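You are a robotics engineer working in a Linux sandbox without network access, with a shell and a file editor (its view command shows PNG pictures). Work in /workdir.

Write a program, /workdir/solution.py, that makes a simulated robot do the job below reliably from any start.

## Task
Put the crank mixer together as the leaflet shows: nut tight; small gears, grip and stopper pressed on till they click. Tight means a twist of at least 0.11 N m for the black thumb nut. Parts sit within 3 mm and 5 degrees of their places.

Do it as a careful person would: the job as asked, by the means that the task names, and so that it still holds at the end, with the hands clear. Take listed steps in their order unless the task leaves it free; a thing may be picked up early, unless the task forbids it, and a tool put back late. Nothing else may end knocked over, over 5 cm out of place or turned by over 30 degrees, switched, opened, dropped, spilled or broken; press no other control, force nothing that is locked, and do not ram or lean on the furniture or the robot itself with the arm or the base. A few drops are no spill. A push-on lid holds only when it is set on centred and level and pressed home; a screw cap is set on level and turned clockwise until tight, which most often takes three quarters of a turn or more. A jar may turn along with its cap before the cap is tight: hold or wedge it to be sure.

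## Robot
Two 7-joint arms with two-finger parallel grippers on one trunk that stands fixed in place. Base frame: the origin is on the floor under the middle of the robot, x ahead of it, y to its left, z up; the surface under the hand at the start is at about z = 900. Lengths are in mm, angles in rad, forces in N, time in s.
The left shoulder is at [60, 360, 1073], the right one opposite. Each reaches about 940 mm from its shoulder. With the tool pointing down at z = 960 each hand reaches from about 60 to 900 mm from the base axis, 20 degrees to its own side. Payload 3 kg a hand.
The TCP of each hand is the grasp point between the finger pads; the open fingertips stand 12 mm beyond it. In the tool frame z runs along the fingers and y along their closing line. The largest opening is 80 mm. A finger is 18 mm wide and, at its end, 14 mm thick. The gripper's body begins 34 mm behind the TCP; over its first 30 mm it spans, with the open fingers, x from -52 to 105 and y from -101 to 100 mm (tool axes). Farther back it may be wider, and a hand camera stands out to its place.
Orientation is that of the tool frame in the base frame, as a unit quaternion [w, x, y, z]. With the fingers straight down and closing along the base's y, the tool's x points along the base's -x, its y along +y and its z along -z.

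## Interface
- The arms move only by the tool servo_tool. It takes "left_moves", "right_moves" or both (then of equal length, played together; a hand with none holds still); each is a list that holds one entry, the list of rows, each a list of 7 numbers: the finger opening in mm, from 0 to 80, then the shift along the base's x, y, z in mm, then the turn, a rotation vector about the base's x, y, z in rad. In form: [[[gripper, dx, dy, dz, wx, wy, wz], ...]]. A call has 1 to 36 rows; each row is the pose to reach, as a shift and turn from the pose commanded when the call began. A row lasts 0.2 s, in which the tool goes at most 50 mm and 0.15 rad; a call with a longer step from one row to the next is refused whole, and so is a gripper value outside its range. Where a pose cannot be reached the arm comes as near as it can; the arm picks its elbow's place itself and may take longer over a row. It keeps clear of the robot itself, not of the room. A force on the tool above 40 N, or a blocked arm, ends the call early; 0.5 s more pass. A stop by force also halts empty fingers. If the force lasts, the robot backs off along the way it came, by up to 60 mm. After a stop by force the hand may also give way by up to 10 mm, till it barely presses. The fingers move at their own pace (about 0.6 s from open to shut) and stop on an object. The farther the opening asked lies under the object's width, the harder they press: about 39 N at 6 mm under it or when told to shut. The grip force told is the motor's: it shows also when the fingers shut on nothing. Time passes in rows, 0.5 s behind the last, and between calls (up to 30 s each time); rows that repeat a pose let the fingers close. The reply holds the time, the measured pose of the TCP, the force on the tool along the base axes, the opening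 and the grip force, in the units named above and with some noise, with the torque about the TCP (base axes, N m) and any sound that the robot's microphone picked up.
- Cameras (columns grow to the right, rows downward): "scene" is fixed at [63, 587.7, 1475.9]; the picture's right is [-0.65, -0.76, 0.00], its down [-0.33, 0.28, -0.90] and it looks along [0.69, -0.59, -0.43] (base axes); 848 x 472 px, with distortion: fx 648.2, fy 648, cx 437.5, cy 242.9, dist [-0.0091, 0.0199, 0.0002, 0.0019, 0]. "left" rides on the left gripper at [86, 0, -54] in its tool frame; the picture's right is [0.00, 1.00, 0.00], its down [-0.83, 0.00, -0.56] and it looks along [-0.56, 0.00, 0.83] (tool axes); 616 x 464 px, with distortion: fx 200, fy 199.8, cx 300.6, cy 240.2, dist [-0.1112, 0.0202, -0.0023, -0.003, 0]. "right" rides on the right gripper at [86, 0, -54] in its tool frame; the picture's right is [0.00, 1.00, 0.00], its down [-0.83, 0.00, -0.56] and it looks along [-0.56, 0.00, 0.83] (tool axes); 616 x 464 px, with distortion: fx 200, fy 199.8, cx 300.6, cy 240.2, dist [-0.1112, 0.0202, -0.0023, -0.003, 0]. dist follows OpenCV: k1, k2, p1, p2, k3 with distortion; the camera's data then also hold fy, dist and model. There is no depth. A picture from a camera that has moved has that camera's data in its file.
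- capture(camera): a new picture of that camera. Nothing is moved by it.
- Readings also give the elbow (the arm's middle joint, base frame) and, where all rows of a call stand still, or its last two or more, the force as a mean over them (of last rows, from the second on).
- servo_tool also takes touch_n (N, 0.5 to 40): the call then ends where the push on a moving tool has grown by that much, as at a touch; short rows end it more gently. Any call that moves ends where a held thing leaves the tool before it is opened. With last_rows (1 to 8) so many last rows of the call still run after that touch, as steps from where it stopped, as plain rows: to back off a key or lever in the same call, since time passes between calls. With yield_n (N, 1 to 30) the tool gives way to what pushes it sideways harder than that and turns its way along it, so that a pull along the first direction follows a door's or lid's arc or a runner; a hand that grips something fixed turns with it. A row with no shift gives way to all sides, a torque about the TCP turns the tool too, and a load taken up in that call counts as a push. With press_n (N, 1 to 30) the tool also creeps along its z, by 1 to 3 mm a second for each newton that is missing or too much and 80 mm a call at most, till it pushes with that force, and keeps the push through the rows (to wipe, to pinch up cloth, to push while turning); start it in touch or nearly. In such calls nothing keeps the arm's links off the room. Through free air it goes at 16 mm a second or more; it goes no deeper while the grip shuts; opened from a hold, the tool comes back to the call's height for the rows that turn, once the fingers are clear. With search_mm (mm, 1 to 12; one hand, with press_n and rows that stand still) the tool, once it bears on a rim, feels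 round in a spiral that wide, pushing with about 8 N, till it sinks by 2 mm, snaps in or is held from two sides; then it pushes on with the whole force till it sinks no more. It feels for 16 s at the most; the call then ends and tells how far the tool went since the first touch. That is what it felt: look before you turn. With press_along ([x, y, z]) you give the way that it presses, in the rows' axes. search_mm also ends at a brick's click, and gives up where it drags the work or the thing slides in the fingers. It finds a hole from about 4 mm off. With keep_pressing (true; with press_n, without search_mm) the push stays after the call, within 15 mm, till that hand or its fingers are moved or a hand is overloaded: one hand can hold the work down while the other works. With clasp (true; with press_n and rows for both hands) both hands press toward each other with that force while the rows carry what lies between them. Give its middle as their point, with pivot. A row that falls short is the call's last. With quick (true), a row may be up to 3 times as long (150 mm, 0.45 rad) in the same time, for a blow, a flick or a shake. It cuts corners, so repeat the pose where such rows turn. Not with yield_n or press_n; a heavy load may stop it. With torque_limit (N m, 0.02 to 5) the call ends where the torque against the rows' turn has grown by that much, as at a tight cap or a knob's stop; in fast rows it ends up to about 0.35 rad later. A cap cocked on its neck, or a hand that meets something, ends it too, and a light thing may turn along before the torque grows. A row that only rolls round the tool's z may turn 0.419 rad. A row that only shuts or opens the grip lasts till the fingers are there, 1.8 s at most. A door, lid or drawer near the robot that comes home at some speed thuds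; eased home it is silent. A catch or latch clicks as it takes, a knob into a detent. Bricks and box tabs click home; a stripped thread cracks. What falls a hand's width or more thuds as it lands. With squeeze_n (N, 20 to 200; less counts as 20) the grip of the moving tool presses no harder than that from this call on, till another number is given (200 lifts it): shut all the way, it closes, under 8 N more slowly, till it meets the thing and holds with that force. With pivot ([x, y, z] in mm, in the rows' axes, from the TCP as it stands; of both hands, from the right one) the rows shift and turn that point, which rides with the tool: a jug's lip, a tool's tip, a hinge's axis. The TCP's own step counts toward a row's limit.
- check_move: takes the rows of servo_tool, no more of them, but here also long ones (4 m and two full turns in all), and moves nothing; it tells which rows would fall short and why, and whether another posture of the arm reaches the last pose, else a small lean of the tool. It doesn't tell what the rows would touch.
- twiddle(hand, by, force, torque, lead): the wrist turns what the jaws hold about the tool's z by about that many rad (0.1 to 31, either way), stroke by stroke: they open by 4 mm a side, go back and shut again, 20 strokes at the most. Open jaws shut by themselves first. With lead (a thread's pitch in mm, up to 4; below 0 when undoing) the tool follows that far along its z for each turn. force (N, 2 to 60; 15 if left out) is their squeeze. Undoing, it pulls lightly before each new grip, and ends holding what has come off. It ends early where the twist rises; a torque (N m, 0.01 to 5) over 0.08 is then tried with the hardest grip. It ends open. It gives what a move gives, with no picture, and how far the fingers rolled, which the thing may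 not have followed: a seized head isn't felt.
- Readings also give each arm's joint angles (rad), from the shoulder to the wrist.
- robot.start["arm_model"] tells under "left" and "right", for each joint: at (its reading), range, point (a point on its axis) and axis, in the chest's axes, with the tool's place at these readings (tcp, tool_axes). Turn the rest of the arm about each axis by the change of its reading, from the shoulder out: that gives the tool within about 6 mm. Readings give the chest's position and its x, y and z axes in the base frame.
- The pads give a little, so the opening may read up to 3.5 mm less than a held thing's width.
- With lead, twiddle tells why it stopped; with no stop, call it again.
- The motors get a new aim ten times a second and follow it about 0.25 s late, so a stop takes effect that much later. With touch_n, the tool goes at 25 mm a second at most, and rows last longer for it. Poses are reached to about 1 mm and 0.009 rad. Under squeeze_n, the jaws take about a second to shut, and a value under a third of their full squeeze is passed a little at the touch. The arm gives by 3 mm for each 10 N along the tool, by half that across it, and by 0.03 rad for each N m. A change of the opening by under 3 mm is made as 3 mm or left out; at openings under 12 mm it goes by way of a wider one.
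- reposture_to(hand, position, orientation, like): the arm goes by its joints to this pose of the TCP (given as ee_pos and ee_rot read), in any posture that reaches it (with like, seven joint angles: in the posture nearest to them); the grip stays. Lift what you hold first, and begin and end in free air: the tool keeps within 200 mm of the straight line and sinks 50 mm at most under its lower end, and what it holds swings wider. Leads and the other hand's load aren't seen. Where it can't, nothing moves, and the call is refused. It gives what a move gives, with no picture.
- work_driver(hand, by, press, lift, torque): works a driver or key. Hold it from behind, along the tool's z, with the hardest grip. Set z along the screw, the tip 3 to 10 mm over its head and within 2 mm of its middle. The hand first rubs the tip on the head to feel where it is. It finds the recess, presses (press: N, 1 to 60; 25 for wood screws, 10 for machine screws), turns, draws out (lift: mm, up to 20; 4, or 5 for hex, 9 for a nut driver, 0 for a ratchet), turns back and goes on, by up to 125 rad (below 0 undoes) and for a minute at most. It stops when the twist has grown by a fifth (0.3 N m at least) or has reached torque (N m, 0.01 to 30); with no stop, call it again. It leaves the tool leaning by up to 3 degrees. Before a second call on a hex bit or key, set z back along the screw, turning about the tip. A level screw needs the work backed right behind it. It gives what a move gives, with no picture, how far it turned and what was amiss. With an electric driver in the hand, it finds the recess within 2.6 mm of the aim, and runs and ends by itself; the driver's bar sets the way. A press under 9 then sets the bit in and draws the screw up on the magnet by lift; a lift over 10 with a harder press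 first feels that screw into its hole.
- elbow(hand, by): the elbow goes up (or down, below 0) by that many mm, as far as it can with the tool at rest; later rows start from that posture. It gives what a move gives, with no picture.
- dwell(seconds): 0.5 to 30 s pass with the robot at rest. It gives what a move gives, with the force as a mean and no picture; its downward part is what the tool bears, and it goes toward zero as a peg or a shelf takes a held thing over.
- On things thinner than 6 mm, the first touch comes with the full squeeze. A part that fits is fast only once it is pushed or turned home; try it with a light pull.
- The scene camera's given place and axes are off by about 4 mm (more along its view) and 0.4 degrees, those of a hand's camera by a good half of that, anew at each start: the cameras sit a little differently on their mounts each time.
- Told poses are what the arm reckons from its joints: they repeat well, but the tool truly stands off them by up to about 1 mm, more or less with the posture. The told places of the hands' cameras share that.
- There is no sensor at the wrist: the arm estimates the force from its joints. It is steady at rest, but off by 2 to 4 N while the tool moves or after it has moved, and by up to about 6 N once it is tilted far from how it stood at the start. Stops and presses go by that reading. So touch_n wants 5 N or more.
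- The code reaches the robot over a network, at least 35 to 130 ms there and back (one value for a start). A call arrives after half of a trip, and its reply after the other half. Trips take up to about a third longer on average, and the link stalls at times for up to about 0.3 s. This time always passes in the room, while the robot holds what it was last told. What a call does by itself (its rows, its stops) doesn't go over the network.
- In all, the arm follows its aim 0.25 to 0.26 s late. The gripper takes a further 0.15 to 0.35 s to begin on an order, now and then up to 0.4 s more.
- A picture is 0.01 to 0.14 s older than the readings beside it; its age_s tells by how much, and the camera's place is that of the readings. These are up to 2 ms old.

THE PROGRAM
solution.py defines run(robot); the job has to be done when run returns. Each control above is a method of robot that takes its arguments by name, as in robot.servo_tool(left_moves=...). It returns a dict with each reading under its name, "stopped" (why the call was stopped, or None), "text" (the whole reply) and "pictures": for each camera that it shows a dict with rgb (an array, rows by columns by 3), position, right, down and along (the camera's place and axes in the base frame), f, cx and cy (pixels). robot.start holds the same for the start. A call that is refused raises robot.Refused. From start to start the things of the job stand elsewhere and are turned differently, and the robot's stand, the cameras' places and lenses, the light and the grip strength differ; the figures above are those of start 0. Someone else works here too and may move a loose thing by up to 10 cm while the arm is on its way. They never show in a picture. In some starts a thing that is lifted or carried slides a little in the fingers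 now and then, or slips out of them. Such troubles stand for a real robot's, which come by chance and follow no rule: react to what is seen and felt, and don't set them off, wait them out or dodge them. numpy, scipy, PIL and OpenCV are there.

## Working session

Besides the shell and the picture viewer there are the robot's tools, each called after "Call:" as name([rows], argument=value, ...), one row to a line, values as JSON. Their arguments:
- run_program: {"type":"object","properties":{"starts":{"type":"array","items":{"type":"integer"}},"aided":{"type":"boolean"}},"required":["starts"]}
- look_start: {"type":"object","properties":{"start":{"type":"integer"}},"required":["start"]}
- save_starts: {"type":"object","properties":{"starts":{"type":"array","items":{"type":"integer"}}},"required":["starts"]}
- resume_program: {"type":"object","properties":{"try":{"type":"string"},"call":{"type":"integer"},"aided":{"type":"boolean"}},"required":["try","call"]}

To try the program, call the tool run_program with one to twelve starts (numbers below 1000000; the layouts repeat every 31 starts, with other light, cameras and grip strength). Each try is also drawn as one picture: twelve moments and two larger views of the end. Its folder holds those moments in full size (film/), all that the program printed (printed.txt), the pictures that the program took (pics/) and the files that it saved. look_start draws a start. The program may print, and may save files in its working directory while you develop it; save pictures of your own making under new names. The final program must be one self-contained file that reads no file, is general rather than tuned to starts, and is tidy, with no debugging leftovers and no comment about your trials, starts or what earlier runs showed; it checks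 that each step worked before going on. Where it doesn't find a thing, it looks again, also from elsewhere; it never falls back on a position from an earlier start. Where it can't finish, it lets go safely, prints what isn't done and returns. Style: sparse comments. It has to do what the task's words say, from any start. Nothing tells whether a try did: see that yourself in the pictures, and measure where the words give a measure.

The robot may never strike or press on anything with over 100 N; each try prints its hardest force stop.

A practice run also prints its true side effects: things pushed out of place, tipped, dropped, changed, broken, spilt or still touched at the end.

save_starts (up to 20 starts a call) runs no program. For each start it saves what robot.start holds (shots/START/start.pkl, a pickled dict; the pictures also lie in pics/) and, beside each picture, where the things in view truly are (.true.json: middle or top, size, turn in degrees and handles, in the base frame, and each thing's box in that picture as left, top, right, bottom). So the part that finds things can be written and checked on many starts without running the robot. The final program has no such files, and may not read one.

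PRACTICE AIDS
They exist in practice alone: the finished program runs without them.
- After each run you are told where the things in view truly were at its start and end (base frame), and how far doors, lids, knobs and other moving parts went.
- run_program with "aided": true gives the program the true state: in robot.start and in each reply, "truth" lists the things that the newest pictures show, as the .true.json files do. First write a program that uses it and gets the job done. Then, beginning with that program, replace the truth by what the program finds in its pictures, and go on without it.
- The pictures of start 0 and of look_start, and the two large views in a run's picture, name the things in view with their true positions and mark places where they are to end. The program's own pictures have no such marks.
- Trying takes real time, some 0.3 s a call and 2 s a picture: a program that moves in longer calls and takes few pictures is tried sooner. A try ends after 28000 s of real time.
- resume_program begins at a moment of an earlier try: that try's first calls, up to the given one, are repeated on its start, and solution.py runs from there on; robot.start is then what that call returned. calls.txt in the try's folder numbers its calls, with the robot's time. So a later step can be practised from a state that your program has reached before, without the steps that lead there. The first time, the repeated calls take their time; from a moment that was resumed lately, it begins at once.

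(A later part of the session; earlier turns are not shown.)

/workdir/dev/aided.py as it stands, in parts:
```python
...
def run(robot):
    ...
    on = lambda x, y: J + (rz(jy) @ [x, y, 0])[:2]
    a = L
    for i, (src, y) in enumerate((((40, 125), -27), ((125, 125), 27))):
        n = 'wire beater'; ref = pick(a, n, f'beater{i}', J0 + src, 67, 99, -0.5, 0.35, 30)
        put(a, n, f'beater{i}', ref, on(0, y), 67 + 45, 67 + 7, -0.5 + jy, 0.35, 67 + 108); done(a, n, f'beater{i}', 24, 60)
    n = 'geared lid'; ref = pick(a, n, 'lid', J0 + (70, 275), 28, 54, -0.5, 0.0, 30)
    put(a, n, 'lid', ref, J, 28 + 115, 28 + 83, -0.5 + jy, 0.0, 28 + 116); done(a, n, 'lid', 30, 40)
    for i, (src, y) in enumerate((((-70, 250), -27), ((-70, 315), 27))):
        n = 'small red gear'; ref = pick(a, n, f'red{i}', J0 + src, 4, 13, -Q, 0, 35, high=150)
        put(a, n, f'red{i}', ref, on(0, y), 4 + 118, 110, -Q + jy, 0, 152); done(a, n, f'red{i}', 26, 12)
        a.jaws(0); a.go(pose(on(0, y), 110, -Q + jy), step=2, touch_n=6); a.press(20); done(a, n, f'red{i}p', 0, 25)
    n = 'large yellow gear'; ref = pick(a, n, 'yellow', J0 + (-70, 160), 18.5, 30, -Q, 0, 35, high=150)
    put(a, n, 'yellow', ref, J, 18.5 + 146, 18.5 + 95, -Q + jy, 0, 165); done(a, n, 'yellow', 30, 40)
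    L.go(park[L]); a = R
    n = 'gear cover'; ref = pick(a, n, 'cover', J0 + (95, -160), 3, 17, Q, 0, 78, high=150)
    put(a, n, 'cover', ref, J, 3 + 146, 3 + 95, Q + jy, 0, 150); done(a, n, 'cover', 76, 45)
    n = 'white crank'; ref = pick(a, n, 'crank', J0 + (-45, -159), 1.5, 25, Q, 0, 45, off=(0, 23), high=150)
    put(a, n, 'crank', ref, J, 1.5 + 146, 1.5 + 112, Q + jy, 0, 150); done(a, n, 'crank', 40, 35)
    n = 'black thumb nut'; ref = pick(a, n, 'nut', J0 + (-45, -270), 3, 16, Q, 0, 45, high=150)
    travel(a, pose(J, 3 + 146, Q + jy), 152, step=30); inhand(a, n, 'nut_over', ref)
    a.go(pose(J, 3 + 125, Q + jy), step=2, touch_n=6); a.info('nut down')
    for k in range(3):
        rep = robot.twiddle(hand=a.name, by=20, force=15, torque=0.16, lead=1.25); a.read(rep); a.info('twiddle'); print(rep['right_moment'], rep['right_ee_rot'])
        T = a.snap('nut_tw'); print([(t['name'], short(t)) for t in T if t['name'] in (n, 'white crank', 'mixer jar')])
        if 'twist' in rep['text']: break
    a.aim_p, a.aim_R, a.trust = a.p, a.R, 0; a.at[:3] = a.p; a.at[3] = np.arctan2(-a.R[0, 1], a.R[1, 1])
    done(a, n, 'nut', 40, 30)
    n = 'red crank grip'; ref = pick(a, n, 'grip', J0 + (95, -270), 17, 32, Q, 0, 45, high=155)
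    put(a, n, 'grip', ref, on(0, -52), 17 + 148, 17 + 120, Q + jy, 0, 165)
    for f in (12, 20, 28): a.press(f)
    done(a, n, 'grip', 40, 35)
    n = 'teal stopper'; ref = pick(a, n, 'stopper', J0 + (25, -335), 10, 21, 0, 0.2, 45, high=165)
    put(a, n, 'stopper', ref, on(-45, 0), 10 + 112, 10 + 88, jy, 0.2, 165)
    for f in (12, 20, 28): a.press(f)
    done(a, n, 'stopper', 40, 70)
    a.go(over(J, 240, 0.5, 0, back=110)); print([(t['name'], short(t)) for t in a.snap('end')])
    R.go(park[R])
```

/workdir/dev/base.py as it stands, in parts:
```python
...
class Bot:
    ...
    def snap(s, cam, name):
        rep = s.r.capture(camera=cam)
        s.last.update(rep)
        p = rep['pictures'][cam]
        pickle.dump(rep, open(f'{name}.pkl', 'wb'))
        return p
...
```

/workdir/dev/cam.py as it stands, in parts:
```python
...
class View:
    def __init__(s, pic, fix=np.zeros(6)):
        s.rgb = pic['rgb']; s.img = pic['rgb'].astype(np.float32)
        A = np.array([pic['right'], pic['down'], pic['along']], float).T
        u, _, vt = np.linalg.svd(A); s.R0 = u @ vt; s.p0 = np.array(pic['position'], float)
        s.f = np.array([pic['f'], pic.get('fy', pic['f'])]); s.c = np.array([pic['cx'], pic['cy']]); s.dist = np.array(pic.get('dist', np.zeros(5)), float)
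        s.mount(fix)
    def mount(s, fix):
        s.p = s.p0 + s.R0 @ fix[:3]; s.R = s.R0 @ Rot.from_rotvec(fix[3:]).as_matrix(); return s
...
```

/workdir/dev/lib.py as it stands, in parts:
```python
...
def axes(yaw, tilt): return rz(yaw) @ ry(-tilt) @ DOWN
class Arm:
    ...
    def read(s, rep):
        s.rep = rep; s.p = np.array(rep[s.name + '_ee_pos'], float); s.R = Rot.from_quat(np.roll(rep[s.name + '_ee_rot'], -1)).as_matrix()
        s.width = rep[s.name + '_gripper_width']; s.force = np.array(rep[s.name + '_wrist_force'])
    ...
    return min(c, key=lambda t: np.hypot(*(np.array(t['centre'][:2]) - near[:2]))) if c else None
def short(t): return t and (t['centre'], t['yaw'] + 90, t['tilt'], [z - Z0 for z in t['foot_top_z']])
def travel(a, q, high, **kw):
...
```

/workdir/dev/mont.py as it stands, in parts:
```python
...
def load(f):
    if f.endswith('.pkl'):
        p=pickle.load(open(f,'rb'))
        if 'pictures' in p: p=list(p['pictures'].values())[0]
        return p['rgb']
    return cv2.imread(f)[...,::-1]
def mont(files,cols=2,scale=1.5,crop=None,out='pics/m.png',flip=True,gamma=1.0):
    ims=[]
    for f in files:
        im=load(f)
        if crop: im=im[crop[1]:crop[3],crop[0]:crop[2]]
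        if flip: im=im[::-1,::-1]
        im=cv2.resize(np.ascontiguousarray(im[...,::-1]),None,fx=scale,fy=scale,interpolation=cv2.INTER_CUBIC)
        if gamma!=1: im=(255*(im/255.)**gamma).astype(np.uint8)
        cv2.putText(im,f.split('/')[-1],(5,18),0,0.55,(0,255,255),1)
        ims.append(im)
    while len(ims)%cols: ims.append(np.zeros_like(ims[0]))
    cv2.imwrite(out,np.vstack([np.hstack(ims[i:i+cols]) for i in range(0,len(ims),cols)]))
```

```bash
cd /workdir; cut -c1-330 runs/013_start0/printed.txt | sed 's/\.0\b//g' | head -110
```

```text
dwell 0.5 [-0.03, 0.11, 0.02]
dwell 1.5 [-0.04, 0.14, -0.01]
dwell 2.5 [-0.04, 0.1, -0.01]
dwell 0.5 [-0.03, 0.11, 0]
dwell 1.5 [-0.05, 0.14, 0.01]
dwell 2.5 [-0.03, 0.11, 0]
stroke 15.92 M[0.11, -0.2, 0.09]: t257.4 (693.2,-0.2,tip 136.1) F[-1.6 -0.1  4.4] g20.9
stroke 21.22 M[0.01, -0.23, 0.17]: t267.9 (693.3,0.5,tip 135.3) F[-1.2  0.7  2.6] g20.7
stroke 26.52 M[0.01, 0.09, 0.07]: t278.2 (692.6,-0.1,tip 134.6) F[ 0.2 -1.6  5.8] g20.7
stroke 31.82 M[0.14, -0.14, -0.02]: t288.9 (692.8,0,tip 133.4) F[-1.9 -1.   3.6] g20.7
stroke 34.02 M[0.13, -0.15, -0.08]: t297.4 (693.3,0.1,tip 133.5) F[-1.1 -1.2  3.7] g20.9
    [('r jar', ([693, 0, 1010], 0, 0, [0, 92])), ('d lid', ([693, 1, 1076], -5, 0, [85, 139])), ('crank', ([691, -24, 1091], -5, 1, [114, 140])), ('b nut', ([693, 1, 1100], -10, 0, [128, 144]))]
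  press 20: t303.8 (692.6,0.8,tip 133.4) F[-1.1 -2.1 19.2] g21
turn 34.22 yaw -2.486 M[0.09, -0.04, -0.05]: t305.8 (692.6,0.8,tip 133.3) F[-1.4 -1.1 19. ] g21
turn 34.42 yaw -2.690 M[0.22, 0.1, 0.1]: t307.7 (692.6,0.8,tip 133.2) F[-1.7 -2.5 20. ] g21
turn 34.62 yaw -2.887 M[0.12, -0.04, -0.09]: t309.8 (692.7,0.9,tip 133.1) F[-1.4 -2.1 19.5] g21
turn 34.82 yaw -3.090 M[-0.11, 0.01, 0.02]: t311.7 (692.6,1,tip 133) F[-2.8 -1.5 20.3] g21
    [('r jar', ([693, 0, 1010], 0, 0, [0, 92])), ('d lid', ([693, 1, 1076], -5, 0, [85, 139])), ('crank', ([691, -24, 1091], -5, 1, [114, 140])), ('b nut', ([693, 1, 1100], -56, 0, [128, 144]))]
turn 35.02 yaw 2.997 M[-0.05, 0.09, 0.04]: t313.7 (692.7,1,tip 133) F[-2.3 -1.5 19.9] g21
turn 35.22 yaw 2.798 M[-0.09, -0.21, 0.02]: t315.7 (692.9,0.8,tip 132.9) F[-2.4 -0.4 20.4] g21
turn 35.42 yaw 2.595 M[0.02, -0.03, 0.1]: t317.6 (692.8,0.8,tip 132.9) F[ 0.6  0.2 18.6] g21
turn 35.62 yaw 2.399 M[0.06, -0.06, 0.04]: t319.6 (692.8,0.8,tip 132.8) F[-0.3  0.  19.5] g21
    [('r jar', ([693, 0, 1010], 0, 0, [0, 92])), ('d lid', ([693, 1, 1076], -5, 0, [85, 139])), ('crank', ([691, -24, 1091], -5, 1, [114, 140])), ('b nut', ([693, 1, 1100], 259, 0, [128, 144]))]
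turn 35.82 yaw 2.199 M[0, -0.01, 0.18]: t321.6 (692.8,0.9,tip 132.6) F[-0.1  0.5 20.8] g21
    [('r jar', ([693, 0, 1010], 0, 0, [0, 92])), ('d lid', ([693, 1, 1076], -5, 0, [85, 139])), ('crank', ([691, -24, 1091], -5, 1, [114, 140])), ('b nut', ([693, 1, 1100], 247, 0, [128, 144]))]
turn 36.02 yaw 2.000 M[-0.08, -0.02, 0.09]: t323.6 (692.9,0.8,tip 132.6) F[ 0.5  1.3 20. ] g21
turn 36.22 yaw 1.799 M[0.03, 0.05, 0.06]: t325.6 (692.8,0.8,tip 132.5) F[ 1.4  1.3 19.6] g21
turn 36.42 yaw 1.599 M[-0.1, -0.29, 0.11]: t327.5 (692.9,0.8,tip 132.4) F[-0.2  0.8 19.5] g21
    [('r jar', ([693, 0, 1010], 0, 0, [0, 92])), ('d lid', ([693, 1, 1076], -5, 0, [85, 139])), ('crank', ([691, -24, 1091], -5, 1, [114, 140])), ('b nut', ([693, 1, 1100], 213, 0, [128, 144]))]
turn 36.62 yaw 1.397 M[0.01, -0.32, 0.11]: t329.5 (692.9,0.9,tip 132.2) F[-0.3  1.7 20.3] g21
turn 36.82 yaw 1.197 M[-0.04, -0.16, 0.03]: t331.5 (692.9,0.8,tip 132.1) F[ 0.9  2.  19.8] g21
turn 37.02 yaw 0.994 M[0.25, 0, 0.05]: t333.4 (692.9,0.8,tip 132.1) F[ 0.8  0.3 19.9] g21
turn 37.22 yaw 0.797 M[0.1, -0.03, 0.1]: t335.4 (692.9,0.8,tip 132) F[-2.7 -1.2 19.1] g21
    [('r jar', ([693, 0, 1010], 0, 0, [0, 92])), ('d lid', ([693, 1, 1076], -5, 0, [85, 139])), ('crank', ([691, -24, 1091], -5, 1, [114, 140])), ('b nut', ([693, 1, 1100], 167, 0, [128, 144]))]
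turn 37.42 yaw 0.599 M[0.09, -0.18, 0.09]: t337.4 (693,0.7,tip 131.9) F[-2.6 -1.  19.7] g21
turn 37.62 yaw 0.403 M[0.01, -0.11, 0.17]: t339.3 (693,0.7,tip 131.8) F[-2.2 -1.7 20.9] g21
    [('r jar', ([693, 0, 1010], 0, 0, [0, 92])), ('d lid', ([693, 1, 1076], -5, 0, [85, 139])), ('crank', ([691, -24, 1091], -5, 1, [114, 140])), ('b nut', ([693, 1, 1100], 145, 0, [128, 144]))]
turn 37.82 yaw 0.198 M[0.05, -0.04, 0.01]: t341.3 (692.8,0.6,tip 130.1) F[-3.3 -2.6 20.3] g20.8
turn 38.02 yaw -0.004 M[-0.04, -0.13, 0.12]: t343.3 (692.8,1,tip 129.3) F[-2.1 -0.6 20.7] g20.7
    [('r jar', ([693, 0, 1010], 0, 0, [0, 92])), ('d lid', ([693, 1, 1076], -5, 0, [85, 139])), ('crank', ([691, -24, 1091], -5, 1, [114, 140])), ('b nut', ([693, 1, 1100], 135, 0, [128, 144]))]
turn 38.22 yaw -0.190 M[0.05, -0.03, 0.31]: t345.3 (693.3,0.7,tip 128.6) F[ 1.8 -0.6 20. ] g21
    [('r jar', ([693, 0, 1010], 0, 0, [0, 92])), ('d lid', ([693, 1, 1076], -6, 0, [85, 139])), ('crank', ([690, -24, 1091], -6, 1, [114, 140])), ('b nut', ([693, 1, 1100], 133, 0, [128, 144]))]
dwell [0.05, -0.04, 0.29]
dwell [0.05, -0.04, 0.23]
dwell [0.05, -0.06, 0.25]
    [('r jar', ([693, 0, 1010], 0, 0, [0, 92])), ('d lid', ([693, 1, 1076], -6, 0, [85, 139])), ('crank', ([690, -24, 1091], -6, 1, [114, 140])), ('b nut', ([693, 1, 1100], 134, 0, [128, 144]))]
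    [('r jar', ([693, 0, 1010], 0, 0, [0, 92])), ('d lid', ([693, 1, 1076], -6, 0, [85, 139])), ('crank', ([690, -24, 1091], -6, 1, [114, 140]))]
OFF [ 687.1  -51.8 1113.     1.6    0. ]: t374.2 (687.2,-51.4,tip 141) F[-1.9 -1.3  6.6] g20.7
grip down: t374.2 (687.2,-51.4,tip 141) F[-1.9 -1.3  6.6] g20.7
  press 10: t376 (687.7,-51.3,tip 140.7) F[-1.7 -1.3  9.8] g20.7
  press 14: t377.7 (688,-52,tip 140.2) F[-1.8 -1.6 14.1] g20.7
  press 18: t379.5 (687.7,-52,tip 139.4) F[-2.5 -2.  17.7] g20.7 heard: snap
    [('r jar', ([693, 0, 1010], 0, 0, [0, 92])), ('crank', ([690, -24, 1091], -5, 2, [113, 141])), (' grip', ([688, -52, 1103], -1, 1, [122, 155]))]
eased: t380.3 (687.6,-51.7,tip 139.6) F[-0.9 -0.2  9.4] g20.7
swing 3: t381.2 (689,-51.3,tip 139.8) F[-4.  -1.9 11. ] g20.7
    [('r jar', ([693, 0, 1010], 0, 0, [0, 92])), ('d lid', ([693, 1, 1076], -6, 0, [85, 139])), ('crank', ([691, -24, 1091], -5, 2, [113, 141])), ('b nut', ([693, 1, 1100], 134, 0, [128, 144])), (' grip', ([689, -51, 1103], 0, 1, [123, 155]))]
swing 6: t382.5 (692.4,-51.6,tip 139.6) F[-4.4 -1.1 10.2] g20.6
    [('r jar', ([693, 0, 1010], 0, 0, [0, 92])), ('d lid', ([693, 1, 1076], -6, 0, [85, 139])), ('crank', ([693, -24, 1091], -2, 2, [113, 141])), ('b nut', ([693, 1, 1100], 134, 0, [128, 144])), (' grip', ([692, -52, 1103], 0, 1, [123, 155]))]
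swing 0: t383.9 (689.8,-52.4,tip 139.7) F[ 1.4 -0.9  9.2] g20.7
    [('r jar', ([693, 0, 1010], 0, 0, [0, 92])), ('d lid', ([693, 1, 1076], -6, 0, [85, 139])), ('crank', ([691, -24, 1091], -3, 2, [113, 141])), ('b nut', ([693, 1, 1100], 134, 0, [128, 144])), (' grip', ([690, -52, 1103], 0, 1, [123, 155]))]
OFF [ 689.6  -52.4 1155.4    1.6    0. ]: t386.4 (688.1,-52.4,tip 173.8) F[-0.4  0.2  0.5] g39.7
  -> grip ([690, -53, 1103], 0, 1, [123, 156])
stopper down: t402.6 (648.1,5.5,tip 101.1) F[-0.9 -1.5  1.8] g19.7 TOUCH
  press 10: t404.4 (648,5.6,tip 100.9) F[-1.4 -2.3 10.9] g19.7
  press 14: t406.1 (648,5.6,tip 100.9) F[-1.7 -2.6 14. ] g19.7
  press 18: t407.8 (648,5.6,tip 100.8) F[-2.  -3.1 17.2] g19.7
  press 22: t409.6 (648,5.7,tip 100.7) F[-2.6 -3.8 21.6] g19.7
  press 28: t411.4 (647.9,5.4,tip 99.7) F[-3.7 -4.7 27.9] g19.7 heard: snap
OFF [ 6.4900e+02  5.2000e+00  1.1554e+03 -1.0000e-01  2.0000e-01]: t414.1 (648.5,5.9,tip 162.8) F[-1.  -0.2 -0.1] g39.7
  -> stopper ([648, 5, 1065], -6, 0, [90, 111])
[('mixer jar', ([693, 0, 1010], 0, 0, [0, 92])), ('wire beater', ([694, 27, 1023], -1, 1, [9, 109])), ('wire beater', ([692, -26, 1023], 0, 1, [9, 109])), ('geared lid', ([693, 1, 1076], -5, 0, [85, 139])), ('gear cover', ([693, 1, 1070], -6, 0, [97, 114])), ('white cra
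  press 25: t421 (693.3,0.9,tip 130.8) F[-3.2 -1.4 24.4] g21
more 0.10 yaw 1.094 M[0.22, -0.18, -0.04]: t422.9 (693.3,1,tip 129.2) F[-3.4 -3.  24.4] g20.7
more 0.20 yaw 1.003 M[-0.03, 0.02, 0.27]: t424.9 (693.3,1.2,tip 128.6) F[-2.3 -2.4 26.2] g20.8
more 0.30 yaw 0.904 M[0.16, 0.08, 0.34]: t426.9 (693.5,1.4,tip 127.7) F[ 0.8 -0.3 24.1] g21
    [('r jar', ([693, 0, 1010], -1, 0, [0, 92])), ('d lid', ([693, 1, 1076], -5, 0, [85, 139])), ('crank', ([691, -24, 1091], -3, 0, [115, 140])), ('b nut', ([693, 1, 1100], 133, 0, [128, 144]))]
more 0.40 yaw 0.806 M[0.3, 0.05, 0.44]: t428.9 (693.4,1.2,tip 127.4) F[ 0.1 -1.  25.5] g21.2
more 0.50 yaw 0.709 M[0.11, -0.03, 0.46]: t430.8 (693.1,0.9,tip 127.4) F[-3.4 -2.7 25.8] g21.2
more 0.60 yaw 0.605 M[-0.09, -0.09, 0.12]: t432.8 (693.8,1.4,tip 127.4) F[-0.6  1.4 25. ] g21
    [('r jar', ([693, 0, 1010], -1, 0, [0, 92])), ('d lid', ([693, 1, 1076], -6, 0, [85, 139])), ('crank', ([690, -23, 1091], -6, 0, [115, 140])), ('b nut', ([693, 1, 1100], 133, 0, [128, 144]))]
more 0.70 yaw 0.504 M[0.03, -0.15, 0.34]: t434.8 (694,1.5,tip 127.4) F[-1.2  0.2 24.7] g20.9
more 0.80 yaw 0.409 M[-0.15, -0.23, 0.54]: t436.7 (694.1,1.7,tip 127.5) F[ 1.5 -0.7 24.4] g20.9
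more 0.90 yaw 0.309 M[0.02, -0.04, 0.4]: t438.7 (694.6,1.8,tip 127.5) F[ 4.1  1.4 25.1] g21.2
    [('r jar', ([693, 0, 1010], -1, 0, [0, 92])), ('d lid', ([693, 1, 1076], -7, 0, [85, 139])), ('crank', ([687, -23, 1091], -13, 0, [115, 140])), ('b nut', ([693, 1, 1100], 132, 0, [128, 144]))]
more 1.00 yaw 0.204 M[-0.22, -0.18, 0.3]: t440.7 (694.8,1.5,tip 127.4) F[ 4.8  1.2 25.1] g21.3
more 1.10 yaw 0.106 M[-0.09, -0.09, 0.3]: t442.6 (694.9,1.3,tip 127.4) F[ 1.2 -1.  25.6] g21.2
more 1.20 yaw 0.004 M[-0.05, -0.08, 0.35]: t444.6 (694.9,1,tip 127.5) F[ 3.5 -1.4 26.1] g20.9
    [('r jar', ([693, 0, 1010], -1, 0, [0, 92])), ('d lid', ([693, 1, 1076], -7, 0, [85, 139])), ('crank', ([683, -21, 1091], -22, 0, [115, 140])), ('b nut', ([693, 1, 1100], 132, 0, [128, 144]))]
    [('r jar', ([693, 0, 1010], -1, 0, [0, 92])), ('d lid', ([693, 1, 1076], -7, 0, [85, 139])), ('crank', ([683, -21, 1091], -22, 0, [115, 140])), ('b nut', ([693, 1, 1100], 132, 0, [128, 144]))]
```

```bash
mkdir -p /workdir/src; cd /workdir; cat > src/a_geometry.py <<'E'
"""Assembles the crank mixer. Parts are found by fitting their shapes to the hand cameras' pictures."""
import cv2
import numpy as np
from scipy.optimize import least_squares
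from scipy.spatial import ConvexHull
from scipy.spatial.transform import Rotation

QUARTER = np.pi / 2
UP = np.array([0.0, 0.0, 1.0])


# ---------------------------------------------------------------- geometry

def turn(vector):
    return Rotation.from_rotvec(vector).as_matrix()


def rotvec(matrix):
    return Rotation.from_matrix(matrix).as_rotvec()


def wrap(angle, period=2 * np.pi):
    return (angle + period / 2) % period - period / 2


def norm(v):
    return np.linalg.norm(v, axis=-1)


def lattice(*axes):
    return np.stack(np.meshgrid(*axes, indexing='ij'), -1).reshape(-1, len(axes))


def around(reach, step):
    n = int(reach / step + 0.5)
    return np.arange(-n, n + 1) * step


class Pose:
    def __init__(self, p=(0, 0, 0), R=np.eye(3)):
        self.p, self.R = np.array(p, float), R

    def __call__(self, points):
        return np.asarray(points, float) @ self.R.T + self.p

    def __matmul__(self, other):
        return Pose(self(other.p), self.R @ other.R)

    def inv(self):
        return Pose(-self.p @ self.R, self.R.T)

    def moved(self, shift):
        return Pose(self.p + shift, self.R)

    @property
    def yaw(self):
        return np.arctan2(self.R[1, 0] - self.R[0, 1], self.R[0, 0] + self.R[1, 1])

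    @property
    def lean(self):
        return np.arccos(np.clip(self.R[2, 2], -1, 1))


def upright(x, y, z, yaw=0.0):
    return Pose((x, y, z), turn(UP * yaw))


class Solid:
    """A convex piece of a shape, with sample points along its edges."""

    def __init__(self, corners, paint, step=1.5):
        hull = ConvexHull(corners)
        self.corners, self.paint = hull.points[hull.vertices], paint
        self.planes = np.unique(hull.equations.round(4), axis=0)
        faces, samples = hull.equations[:, :3], []
        for i, (triangle, neighbours) in enumerate(zip(hull.simplices, hull.neighbors)):
            for k, j in enumerate(neighbours):
                if j > i and faces[i] @ faces[j] < 0.9999:
                    a, b = hull.points[np.delete(triangle, k)]
                    n = int(norm(b - a) / step) + 1
                    samples += [np.r_[a + (b - a) * (m + 0.5) / n, (b - a) / norm(b - a), faces[i], faces[j]]
                                for m in range(n)]
        self.edges = np.array(samples)

    def crossing(self, points, eye):
        """Whether each line from a point to the eye meets the solid: before the point, and at all."""
        way = eye - points
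        way /= norm(way)[:, None]
        gap = -(points @ self.planes[:, :3].T + self.planes[:, 3] + 0.15)
        slope = way @ self.planes[:, :3].T
        t = gap / np.where(abs(slope) < 1e-9, 1e-9, slope)
        enter, leave = np.where(slope < 0, t, -1e9).max(1), np.where(slope >= 0, t, 1e9).min(1)
        return (enter < leave) & (leave > 0), enter < leave

    def distance(self, points):
        return (points @ self.planes[:, :3].T + self.planes[:, 3]).max(-1)


def circle(r, z, x=0, y=0, n=None):
    n = n or int(np.clip(3 * r, 20, 64))
    a = np.arange(n) * 2 * np.pi / n
    return np.c_[x + r * np.cos(a), y + r * np.sin(a), np.full(n, z)]


def lathe(paint, *profile, x=0, y=0):
    widest = max(r for r, _ in profile)
    n = int(np.clip(3 * widest, 20, 64))
    return Solid(np.vstack([circle(r, z, x, y, n) for r, z in profile]), paint, 1.5 + widest / 25)


def box(paint, xs, ys, zs):
    return Solid(lattice(xs, ys, zs), paint, 2.5)


def rod(paint, a, b, r):
    way = np.subtract(b, a) / norm(np.subtract(b, a))
    side = np.cross(way, [0.3, 0.8, 0.5])
    side /= norm(side)
    ring = circle(r, 0, n=8)[:, :2] @ [side, np.cross(way, side)]
    return Solid(np.vstack([ring + a, ring + b]), paint, 3)


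def ring(r, z, x=0, y=0):
    """The rim of a hole in a face that looks up, as edge samples."""
    points = circle(r, z, x, y, int(np.clip(4 * r, 20, 100)))
    return np.c_[points, np.cross(UP, points - [x, y, z]) / r]


class Shape:
    def __init__(self, name, paint, solids, rings=(), period=0.0):
        self.name, self.paint, self.solids, self.period = name, paint, solids, period
        self.rings = np.vstack([np.zeros((0, 6)), *rings])
        self.corners = np.vstack([s.corners for s in solids])
        self.radius, self.height = norm(self.corners[:, :2]).max(), self.corners[:, 2].max()

    def hides(self, pose, points, eye):
        back = pose.inv()
        points, eye = back(points), back(eye)
        return np.any([s.crossing(points, eye)[0] for s in self.solids], 0)

    def outline(self, eye):
        """Points and directions of the edges that stand out as seen from the eye, in the shape's frame."""
        found = [self.rings[self.rings[:, 2] < eye[2]]]
        found[0] = found[0][~self.hides(Pose(), found[0][:, :3], eye)]
        for solid in self.solids:
            e = solid.edges
            way = eye - e[:, :3]
            e = e[(way * e[:, 6:9]).sum(1) * (way * e[:, 9:]).sum(1) < 0]
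            outside = e[:, :3] + 0.2 * (e[:, 6:9] + e[:, 9:])
            keep = np.ones(len(e), bool)
            for other in self.solids:
                if other is not solid:
                    keep &= ~other.crossing(outside, eye)[other.paint == solid.paint]
            found.append(e[keep, :6])
        found = np.vstack(found)
        return found[:, :3], found[:, 3:]


def beater_wires():
    bends = [(6, 5), (17, 5), (23, 11), (23, 45), (6, 62)]
    wires = []
    for angle in QUARTER * (np.arange(4) + 0.5):
        path = [(r * np.cos(angle), r * np.sin(angle), z) for r, z in bends]
        wires += [rod('metal', a, b, 1.2) for a, b in zip(path, path[1:])]
    return wires


# The parts' own dimensions, each with its foot at z = 0 and turned as in the finished mixer.
PIN_Y, THROW, FILLER_X = 27.0, 52.0, -45.0
JAR = Shape('jar', 'teal', [lathe('teal', (63, 0), (63, 5))] +
            [lathe('metal', (2.8, 9), (2.8, 35), (1.5, 37), y=y) for y in (-PIN_Y, PIN_Y)],
            [ring(57, 92), ring(60, 92)], np.pi)
BEATER = Shape('beater', 'metal', [lathe('metal', (6, 0), (6, 30)), lathe('metal', (3.5, 30), (3.5, 97), (2, 99)),
                                   lathe('metal', (6, 60), (6, 77))] + beater_wires(), period=QUARTER)
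LID = Shape('lid', 'white', [lathe('white', (64, 7.5), (64, 12)), lathe('white', (56, 0), (56, 8)),
                             lathe('metal', (3.7, 12), (3.7, 52.5), (2.5, 54)),
                             box('white', (22, 25), (-40, 40), (12, 24)), box('white', (-25, -22), (-40, 40), (12, 24))],
            [ring(4.5, 12, y=-PIN_Y), ring(4.5, 12, y=PIN_Y), ring(8.5, 12, x=FILLER_X)], 2 * np.pi)
PINION = Shape('small gear', 'red', [lathe('red', (9.5, 0), (9.5, 8)), lathe('red', (7, 8), (7, 13))], [ring(3.8, 13)])
WHEEL = Shape('large gear', 'yellow', [lathe('yellow', (18.7, 0), (18.7, 8)), lathe('yellow', (9.2, 8), (9.2, 17.5)),
                                       lathe('yellow', (7, 17.5), (7, 30))], [ring(4, 30)])
COVER = Shape('cover', 'teal', [box('teal', (-29, 29), (-45, 45), (0, 17))], [ring(9.7, 17)], np.pi)
CRANK = Shape('crank', 'white', [lathe('white', (12, 0), (12, 11)), box('white', (-8, 8), (-THROW, 0), (0, 8)),
                                 lathe('white', (8, 0), (8, 8), y=-THROW),
                                 lathe('metal', (3.9, 8), (3.9, 24), (2.8, 25), y=-THROW)], [ring(7.5, 11)], 2 * np.pi)
NUT = Shape('nut', 'black', [lathe('black', (11.5, 0), (11.5, 13), (8.8, 16))])
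GRIP = Shape('grip', 'red', [lathe('red', (8.3, 0), (8.3, 18)), lathe('red', (8.3, 18), (11, 22), (11, 28), (7, 32))])
STOPPER = Shape('stopper', 'teal', [lathe('teal', (7.6, 0), (7.6, 7)), lathe('teal', (10.7, 7), (10.7, 19), (8.7, 21))])

PAD = Shape('pad', 'black', [box('black', (-10, 10), (0, 15), (-10, 12.5)),
                             Solid(np.vstack([lattice((-10, 10), (6, 16), (8,)), lattice((-13, 13), (12, 40), (-25, -36))]), 'white')])
PALM = Shape('palm', 'white', [box('white', (-35, 35), (-101, 101), (-100, -32))])
E
cat > src/b_vision.py <<'E'


# ---------------------------------------------------------------- vision

class View:
    """A hand camera's picture, with the hand as it stood."""

    def __init__(self, picture, mount, tool, width):
        u, _, vt = np.linalg.svd(np.array([picture['right'], picture['down'], picture['along']], float).T)
        self.told = Pose(picture['position'], u @ vt)
        self.focal = np.array([picture['f'], picture.get('fy', picture['f'])])
        self.centre = np.array([picture['cx'], picture['cy']])
        self.dist = np.array(picture.get('dist', np.zeros(5)), float)
        self.rgb = picture['rgb'].astype(np.float32)
        self.tool = tool
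        self.hand = [(PALM, tool)] + [(PAD, tool @ upright(0, s * width / 2, 0, (1 - s) * QUARTER)) for s in (1, -1)]
        self.remount(mount)
        smooth = cv2.GaussianBlur(self.rgb, (0, 0), 0.7)
        mixed = smooth @ np.float32([[0.25, 0.8, 0.3], [0.4, -0.8, 0.3], [0.15, 0, -0.6]])
        level = cv2.GaussianBlur(smooth.max(2), (0, 0), 2.5)[..., None] + 50
        gx, gy = (cv2.Scharr(mixed, -1, *d, scale=1 / 32) / level for d in ((1, 0), (0, 1)))
        self.tensor = np.dstack([(gx * gx).sum(2), (gx * gy).sum(2), (gy * gy).sum(2)])
        self.grain = max(0.008, 2.2 * np.sqrt(np.median(self.tensor[..., 0] + self.tensor[..., 2])))

    def remount(self, mount):
        self.camera = self.told @ Pose(mount[:3], turn(mount[3:]))
        self.eye = self.camera.p

    def distort(self, q):
        k1, k2, p1, p2, k3 = self.dist
        x, y = q[..., 0], q[..., 1]
        r2 = x * x + y * y
        k = 1 + r2 * (k1 + r2 * (k2 + r2 * k3))
        return np.stack([x * k + 2 * p1 * x * y + p2 * (r2 + 2 * x * x), y * k + p1 * (r2 + 2 * y * y) + 2 * p2 * x * y], -1)

    def pixel(self, points):
        q = (points - self.eye) @ self.camera.R
        q = q[..., :2] / np.maximum(q[..., 2:], 1e-3)
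        return np.where(norm(q)[..., None] < 2.0, self.distort(np.clip(q, -2, 2)) * self.focal + self.centre, -99)

    def hit(self, pixels, z):
        aim = q = (np.asarray(pixels, float) - self.centre) / self.focal
        for _ in range(20):
            q = q + aim - self.distort(q)
        way = np.concatenate([q, np.ones_like(q[..., :1])], -1) @ self.camera.R.T
        return self.eye + way * ((z - self.eye[2]) / np.minimum(way[..., 2], -1e-3))[..., None]

    def inside(self, pixels, margin=4):
        return ((pixels > margin) & (pixels < np.array(self.rgb.shape[1::-1]) - margin - 1)).all(-1)

    def shows(self, points, others=()):
        free = self.inside(self.pixel(points))
        for shape, pose in [*self.hand, *others]:
            free[free] = ~shape.hides(pose, points[free], self.eye)
        return free

    def contrast(self, pixels, normals):
        """Strength of the picture's edges across and along the given normals."""
        t = sample(self.tensor, pixels)
        x, y = normals[..., 0], normals[..., 1]
        across = np.maximum(t[..., 0] * x * x + 2 * t[..., 1] * x * y + t[..., 2] * y * y, 0)
        return np.sqrt(across), np.sqrt(np.maximum(t[..., 0] + t[..., 2] - across, 0))

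    def agreement(self, pixels, normals):
        across, along = self.contrast(pixels, normals)
        return (across - along) / (across + along + self.grain)


def sample(image, pixels):
    flat = pixels.reshape(-1, 2).astype(np.float32)
    rows = np.pad(flat, ((0, -len(flat) % 1024 or 1024), (0, 0))).reshape(-1, 1024, 2)
    values = cv2.remap(image, rows, None, cv2.INTER_LINEAR).reshape(-1, *image.shape[2:])
    return values[:len(flat)].reshape(pixels.shape[:-1] + image.shape[2:])


def edges_in(view, shape, pose, others=()):
    """The shape's visible edges: points in its own frame, and their normals in the picture."""
    points, ways = shape.outline(pose.inv()(view.eye))
    free = view.shows(pose(points), others)
    points, ways = points[free], ways[free]
    step = view.pixel(pose(points + 0.1 * ways)) - view.pixel(pose(points))
    return points, step[:, ::-1] * [1, -1] / (norm(step)[:, None] + 1e-9)


def quality(shape, pose, views, others=()):
    scores = [np.zeros(8)]
    for view in views:
        points, normals = edges_in(view, shape, pose, others)
        scores.append(view.agreement(view.pixel(pose(points)), normals))
    return float(np.concatenate(scores).mean())


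def scan(shape, poses, shifts, views, others=()):
    """The pose, among the given ones moved by each of the shifts, whose edges agree best with the pictures."""
    best = (-1, poses[0])
    for pose in poses:
        total, count = np.zeros(len(shifts)), 8
        for view in views:
            points, normals = edges_in(view, shape, pose, others)
            some = slice(None, None, len(points) // 160 + 1)
            total += view.agreement(view.pixel(pose(points[some]) + shifts[:, None]), normals[some]).sum(1)
            count += len(points[some])
        if total.max() / count > best[0]:
            best = (total.max() / count, pose.moved(shifts[total.argmax()]))
    return best[1]


def refine(shape, pose, views, spread, others=(), frame=None, blurs=(2.0, 1.3, 0.9, 0.9)):
    """Draws the shape's edges onto the pictures' edges. spread: how far it may shift and turn along the frame's axes."""
    frame = frame or Pose(pose.p)
    spread, start, state = np.array(spread, float), pose, np.zeros(6)
    offsets = around(6, 0.5)

    def placed(s):
        change = s * spread
        return frame @ Pose(change[:3], turn(change[3:])) @ frame.inv() @ start

    for blur in blurs:
        pose, slopes, profiles = placed(state), [], []
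        for view in views:
            points, normals = edges_in(view, shape, pose, others)
            pixels = view.pixel(pose(points))
            slopes.append(np.stack([((view.pixel(placed(state + d)(points)) - pixels) * normals).sum(1) / 0.01
                                    for d in np.eye(6) * 0.01], 1))
            across, along = view.contrast(pixels[:, None] + offsets[:, None] * normals[:, None], normals[:, None])
            strength = np.maximum(across - 0.5 * along, 0) ** 2
            profiles.append(strength / (strength.max(1, keepdims=True) + view.grain ** 2))
        slopes, profiles, step = np.vstack(slopes), np.vstack(profiles), np.zeros(6)
        for _ in range(12):
            pull = profiles * np.exp(-0.5 * ((offsets - (slopes @ step)[:, None]) / blur) ** 2)
            weight = pull.sum(1) / (pull.sum(1) + 1.5 * blur)
            aim = pull @ offsets / (pull.sum(1) + 1e-9)
            step = np.linalg.solve(slopes.T * weight @ slopes + np.eye(6), slopes.T @ (weight * aim) - state)
        state = state + step
    return placed(state)


def calibrate(views, level):
    """The camera's offset on its mount, from how the counter's speckles line up between the views."""
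    middle = np.mean([view.hit(view.centre, level) for view in views], 0)
    cell, half, play = 0.8, 16, 10
    ticks = around(200, cell)
    ground = (lattice(ticks, ticks, [0]) + middle).reshape(len(ticks), -1, 3)
    spots = lattice(*[np.arange(half + play, len(ticks) - half - play, 24)] * 2)
    usable = [view.shows(ground[tuple(spots.T)]) & (norm(view.pixel(ground[tuple(spots.T)]) - view.centre) < 230)
              for view in views]
    spread, state = np.array([1, 1, 3, 0.005, 0.005, 0.005, 3]), np.zeros(7)

    def misfit(s):
        for view in views:
            view.remount(s[:6])
        gaps = [(one.hit(a, level + s[6]) - two.hit(b, level + s[6]))[:, :2].ravel() for one, two, a, b in matches]
        return np.concatenate(gaps + [s / spread * 0.3] * 8)

    for _ in range(2):
        ground[..., 2] = level + state[6]
        flat = [sample(view.rgb.mean(2), view.pixel(ground)) for view in views]
        flat = [cv2.GaussianBlur(f, (0, 0), 1.0) - cv2.GaussianBlur(f, (0, 0), 5) for f in flat]
        matches = []
        for i, j in zip(*np.triu_indices(len(views), 1)):
            pairs = []
            for a, b in spots[usable[i] & usable[j]]:
                wide, patch = (f[a - h:a + h + 1, b - h:b + h + 1] for f, h in ((flat[j], half + play), (flat[i], half)))
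                match = cv2.matchTemplate(wide, patch, cv2.TM_CCOEFF_NORMED)
                _, top, _, (x, y) = cv2.minMaxLoc(match)
                if top > 0.65 and 0 < x < 2 * play and 0 < y < 2 * play:
                    fine = [0.5 * (m[0] - m[2]) / (m[0] - 2 * top + m[2]) for m in (match[y - 1:y + 2, x], match[y, x - 1:x + 2])]
                    pairs.append((ground[a, b], ground[a, b] + cell * np.r_[np.add(fine, (y - play, x - play)), 0]))
            if pairs:
                pairs = np.array(pairs)
                matches.append((views[i], views[j], views[i].pixel(pairs[:, 0]), views[j].pixel(pairs[:, 1])))
        solution = least_squares(misfit, state, loss='cauchy', f_scale=0.3, x_scale=spread)
        state = solution.x
        misfit(state)
    print('calib', len(solution.fun), np.median(abs(solution.fun)).round(3), state[:3].round(2), np.degrees(state[3:6]).round(2), state[6].round(2))  # DEV
    return state[:6], level + state[6]
E
cat > dev/t.py <<'E'
import sys,glob,pickle,time,re
for f in sorted(glob.glob('/workdir/src/[a-z]_*.py')): exec(compile(open(f).read(),f,'exec'))
np.set_printoptions(precision=2,suppress=True,linewidth=200)
def lv(f,mount=np.zeros(6)):
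    r=pickle.load(open(f,'rb')); pic=list(r['pictures'].values())[0]
    if 'hand' in r: p,R,w=r['hand']; tool=Pose(p,R)
    else:
        cam=np.array([pic['right'],pic['down'],pic['along']]).T; C=np.array([[0,1,0],[-.829,0,-.559],[-.559,0,.829]]).T
        u,_,vt=np.linalg.svd(cam@C.T); R=u@vt; tool=Pose(np.array(pic['position'])-R@[86,0,-54],R); w=80
    v=View(pic,mount,tool,w); v.truth=r.get('truth',[]); v.name=f.split('/')[-1][:-4]; v.rep=r; return v
NAMES={'mixer jar':JAR,'wire beater':BEATER,'geared lid':LID,'large yellow gear':WHEEL,'gear cover':COVER,'white crank':CRANK,'small red gear':PINION,'black thumb nut':NUT,'red crank grip':GRIP,'teal stopper':STOPPER}
def tposes(T):
    out=[]
    for t in T:
        if t['name'] in NAMES:
            s=NAMES[t['name']]; P=upright(t['centre'][0],t['centre'][1],t['foot_top_z'][0],np.radians(t['yaw']+90))
            if s is CRANK: P=P@Pose((0,24,0))
            out.append((s,P))
    return out
def tile(v,items,size=300,others=(),centre=None,rad=None,raw=False,title=''):
    s,P=items[0]; px=v.pixel(P(s.corners)); c=(px.min(0)+px.max(0))/2 if centre is None else np.array(centre); r=rad or np.ptp(px,axis=0).max()*0.62+4; k=size/(2*r)
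    M=np.array([[-k,0,size/2+k*c[0]],[0,-k,size/2+k*c[1]]])
    im=cv2.warpAffine(v.rgb,M,(size,size),flags=cv2.INTER_CUBIC); im=np.clip(im,0,255).astype(np.uint8)[...,::-1].copy()
    if not raw:
      for i,(s,P) in enumerate(items):
        if s in (PAD,PALM): pts=s.outline(P.inv()(v.eye))[0]
        else: pts,_=edges_in(v,s,P,others)
        for q in v.pixel(P(pts))@M[:,:2].T+M[:,2]: cv2.circle(im,(int(q[0]*8),int(q[1]*8)),8,[(255,0,0),(255,0,255),(0,255,0)][i%3],-1,cv2.LINE_AA,3)
    cv2.putText(im,title or v.name,(3,12),0,0.42,(0,255,255),1); return im
def sheet(ims,cols,out='pics/m.png'):
    ims=list(ims)
    while len(ims)%cols: ims.append(np.zeros_like(ims[0]))
    cv2.imwrite(out,np.vstack([np.hstack(ims[i:i+cols]) for i in range(0,len(ims),cols)]))
E
cat > /tmp/a.py <<'E'
exec(open('dev/t.py').read())
F=sorted(glob.glob('runs/011_start0/p*.pkl')); M={}
for h,idx in (('left',range(0,4)),('right',range(5,9))):
    t=time.time(); M[h]=calibrate([lv(F[i]) for i in idx],900.)[0]; print(time.time()-t)
pickle.dump(M,open('dev/mount011.pkl','wb'))
for h in ('left','right'):
    G=sorted(glob.glob(f'runs/007_start27/*cal_{h}*.pkl'))
    calibrate([lv(f) for f in G],900.)
v=lv(F[4],M['left']); v2=lv(F[28],M['left'])
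sheet([tile(v,v.hand[1:]+v.hand[:1],900,centre=(300,330),rad=150),tile(v2,v2.hand[1:]+v2.hand[:1],900,centre=(300,330),rad=150)],2)
E
python /tmp/a.py
```

```text
calib 3188 0.113 [ 1.04 -0.95  4.49] [ 0.    0.11 -0.3 ] 0.85
2.241948366165161
calib 3182 0.131 [2.7  1.29 2.19] [-0.04  0.31  0.39] 0.79
2.2074790000915527
calib 10076 0.113 [-0.83  0.08 -3.18] [-0.15  0.09 -0.1 ] 0.49
calib 10030 0.105 [-0.22  0.18  3.54] [-0.34  0.22  0.13] 0.41
```

View /workdir/pics/m.png

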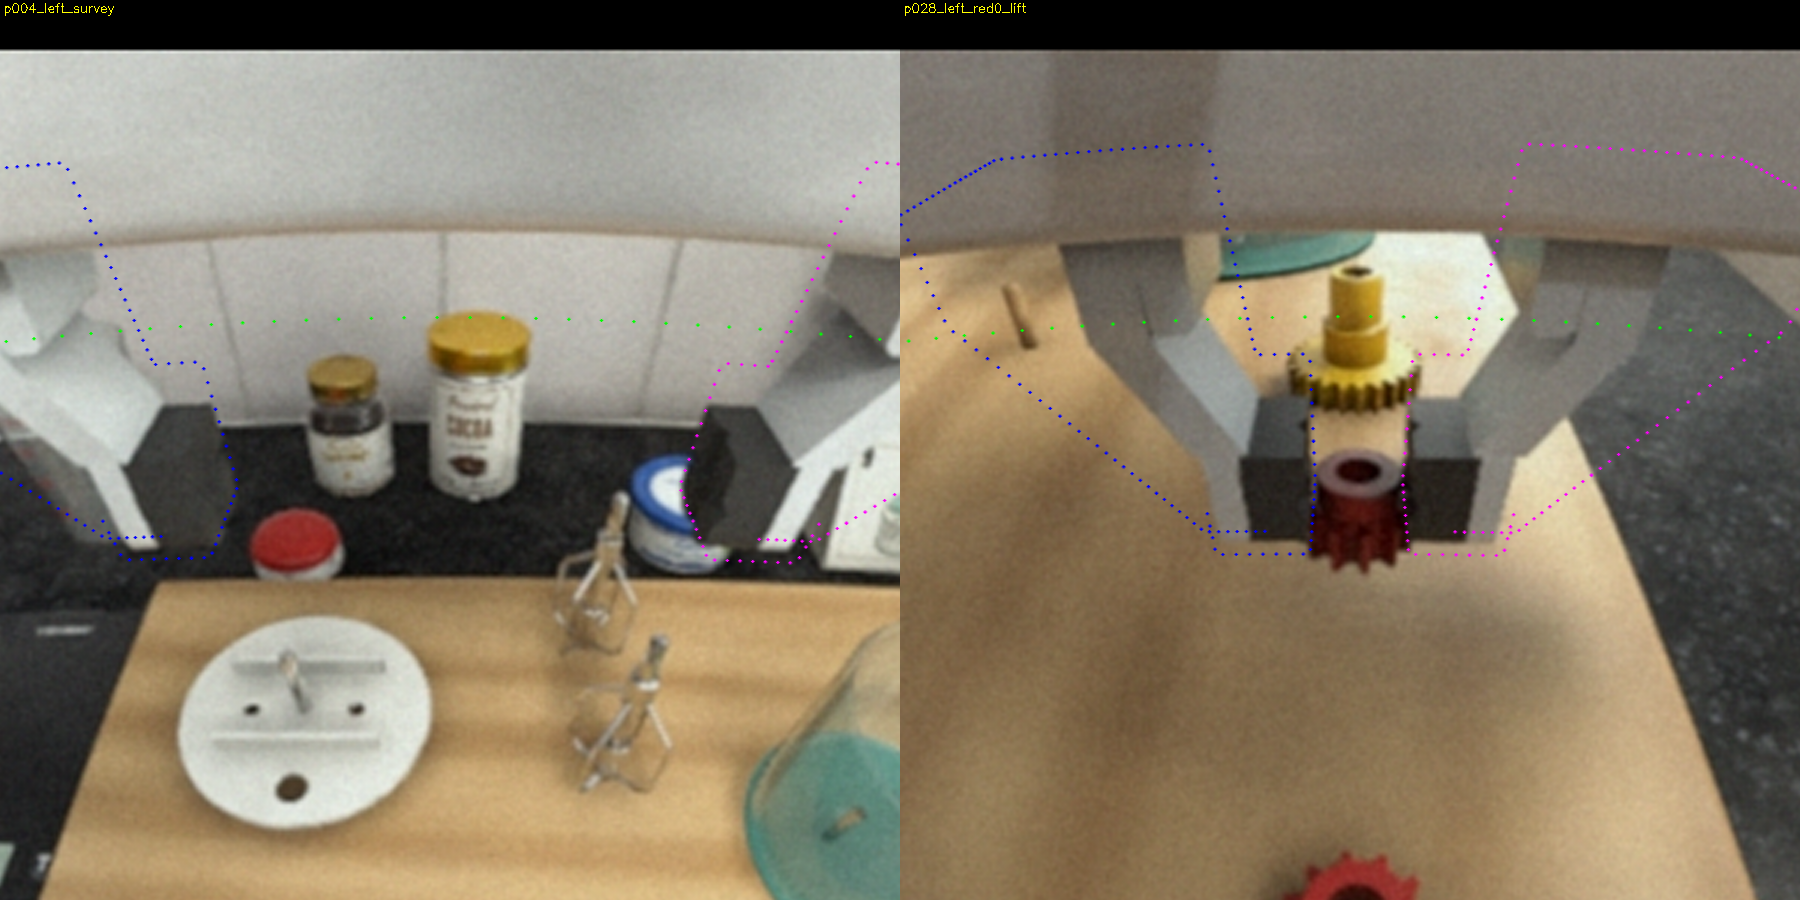

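```bash
cd /workdir; python - <<'E'
s=open('src/a_geometry.py').read()
i=s.index("PAD = Shape")
s=s[:i]+'''FINGER = Shape('finger', 'black', [box('black', (-9.5, 9.5), (0.5, 15), (-7, 12)), Solid(np.vstack([
    lattice((-9.5, 9.5), (9, 16), (4,)), lattice((-11, 11), (13, 30), (-18, -38))]), 'white')])
PALM = Shape('palm', 'white', [box('white', (-33, 33), (-101, 101), (-100, -37))])
'''
open('src/a_geometry.py','w').write(s)
E
sed -i 's/(PAD, tool/(FINGER, tool/' src/b_vision.py; sed -i 's/(PAD,PALM)/(FINGER,PALM)/' dev/t.py
cat > /tmp/a.py <<'E'
exec(open('dev/t.py').read())
F=sorted(glob.glob('runs/011_start0/p*.pkl')); M=pickle.load(open('dev/mount011.pkl','rb'))
L=lambda i: lv(F[i],M['left' if 'left' in F[i] else 'right'])
ims=[]
for i,s in ((13,JAR),(14,JAR),(15,BEATER),(19,BEATER),(23,LID),(27,PINION),(32,PINION),(37,WHEEL),(41,COVER),(45,CRANK),(49,NUT),(56,GRIP),(60,STOPPER),(26,LID),(4,BEATER),(17,JAR)):
    v=L(i); T=tposes(v.truth); P=min([p for q,p in T if q is s],key=lambda p:norm(p.p[:2]-v.tool.p[:2])); oth=[(q,p) for q,p in T if p is not P]
    t=time.time(); Q=scan(s,[P.moved([3,-2,0])],lattice(around(6,1),around(6,1),[0]),[v],oth); t1=time.time()
    Q=refine(s,Q,[v],[3,3,0,0,0,0.1 if s.period else 0],oth); t2=time.time()
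    Z=refine(s,Q,[v],[3,3,3,0,0,0.1 if s.period else 0],oth)
    print(v.name,s.name,Q.p-P.p,np.degrees(Q.yaw-P.yaw).round(1),'q',round(quality(s,Q,[v],oth),2),'free z',Z.p-P.p,round(t1-t,2),round(t2-t1,2),round(v.grain,3))
    ims.append(tile(v,[(s,Q)],450,oth))
sheet(ims,4)
E
python /tmp/a.py
```

```text
p013_left_jar jar [0.25 0.13 0.  ] 0.8 q 0.42 free z [ 0.27  0.12 -0.17] 0.01 0.04 0.019
p014_left_jar2 jar [ 1.64 -0.81  0.  ] -0.1 q 0.3 free z [ 1.92 -0.98 -0.48] 0.01 0.04 0.018
p015_left_beater0_pre beater [ 1.77 -0.72  0.  ] 0.3 q 0.28 free z [ 0.65 -0.13  1.36] 0.02 0.07 0.016
p019_left_beater1_pre beater [ 1.73 -0.98  0.  ] 0.1 q 0.34 free z [ 2.29 -1.27 -0.83] 0.02 0.07 0.016
p023_left_lid_pre lid [ 1.04 -0.2   0.  ] -0.1 q 0.62 free z [ 1.55 -0.5  -1.71] 0.01 0.03 0.017
p027_left_red0_pre small gear [0.4  0.59 0.  ] 0.0 q 0.5 free z [ 0.38 -1.31 -2.  ] 0.0 0.02 0.016
p032_left_red1_pre small gear [0.24 0.75 0.  ] 0.0 q 0.48 free z [ 0.21 -1.53 -2.4 ] 0.01 0.02 0.022
p037_left_yellow_pre large gear [0.41 0.9  0.  ] 0.0 q 0.37 free z [ 0.29 -0.6  -1.96] 0.0 0.01 0.017
p041_right_cover_pre cover [-0.32 -0.68  0.  ] -0.2 q 0.69 free z [-0.19  1.65 -3.32] 0.0 0.02 0.008
p045_right_crank_pre crank [-0.13 -0.16  0.  ] -0.1 q 0.68 free z [-0.03  1.4  -2.84] 0.01 0.02 0.009
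p049_right_nut_pre nut [-0.12 -0.9   0.  ] 0.0 q 0.67 free z [ 0.01  3.72 -5.84] 0.0 0.01 0.009
p056_right_grip_pre grip [-0.26 -1.51  0.  ] 0.0 q 0.67 free z [-0.15  0.92 -3.05] 0.0 0.01 0.009
p060_right_stopper_pre stopper [ 0.11 -0.32  0.  ] 0.0 q 0.63 free z [ 3.88 -0.43 -3.52] 0.0 0.01 0.008
p026_left_lid_done lid [ 0.85 -0.05  0.  ] 0.2 q 0.52 free z [ 1.37 -0.38 -1.71] 0.01 0.03 0.019
p004_left_survey beater [-0.31  0.75  0.  ] 0.2 q 0.19 free z [-0.33  0.76  0.01] 0.01 0.05 0.027
p017_left_beater0_over jar [ 1.38 -0.53  0.  ] -0.2 q 0.35 free z [ 1.63 -0.57 -0.02] 0.01 0.03 0.017
```

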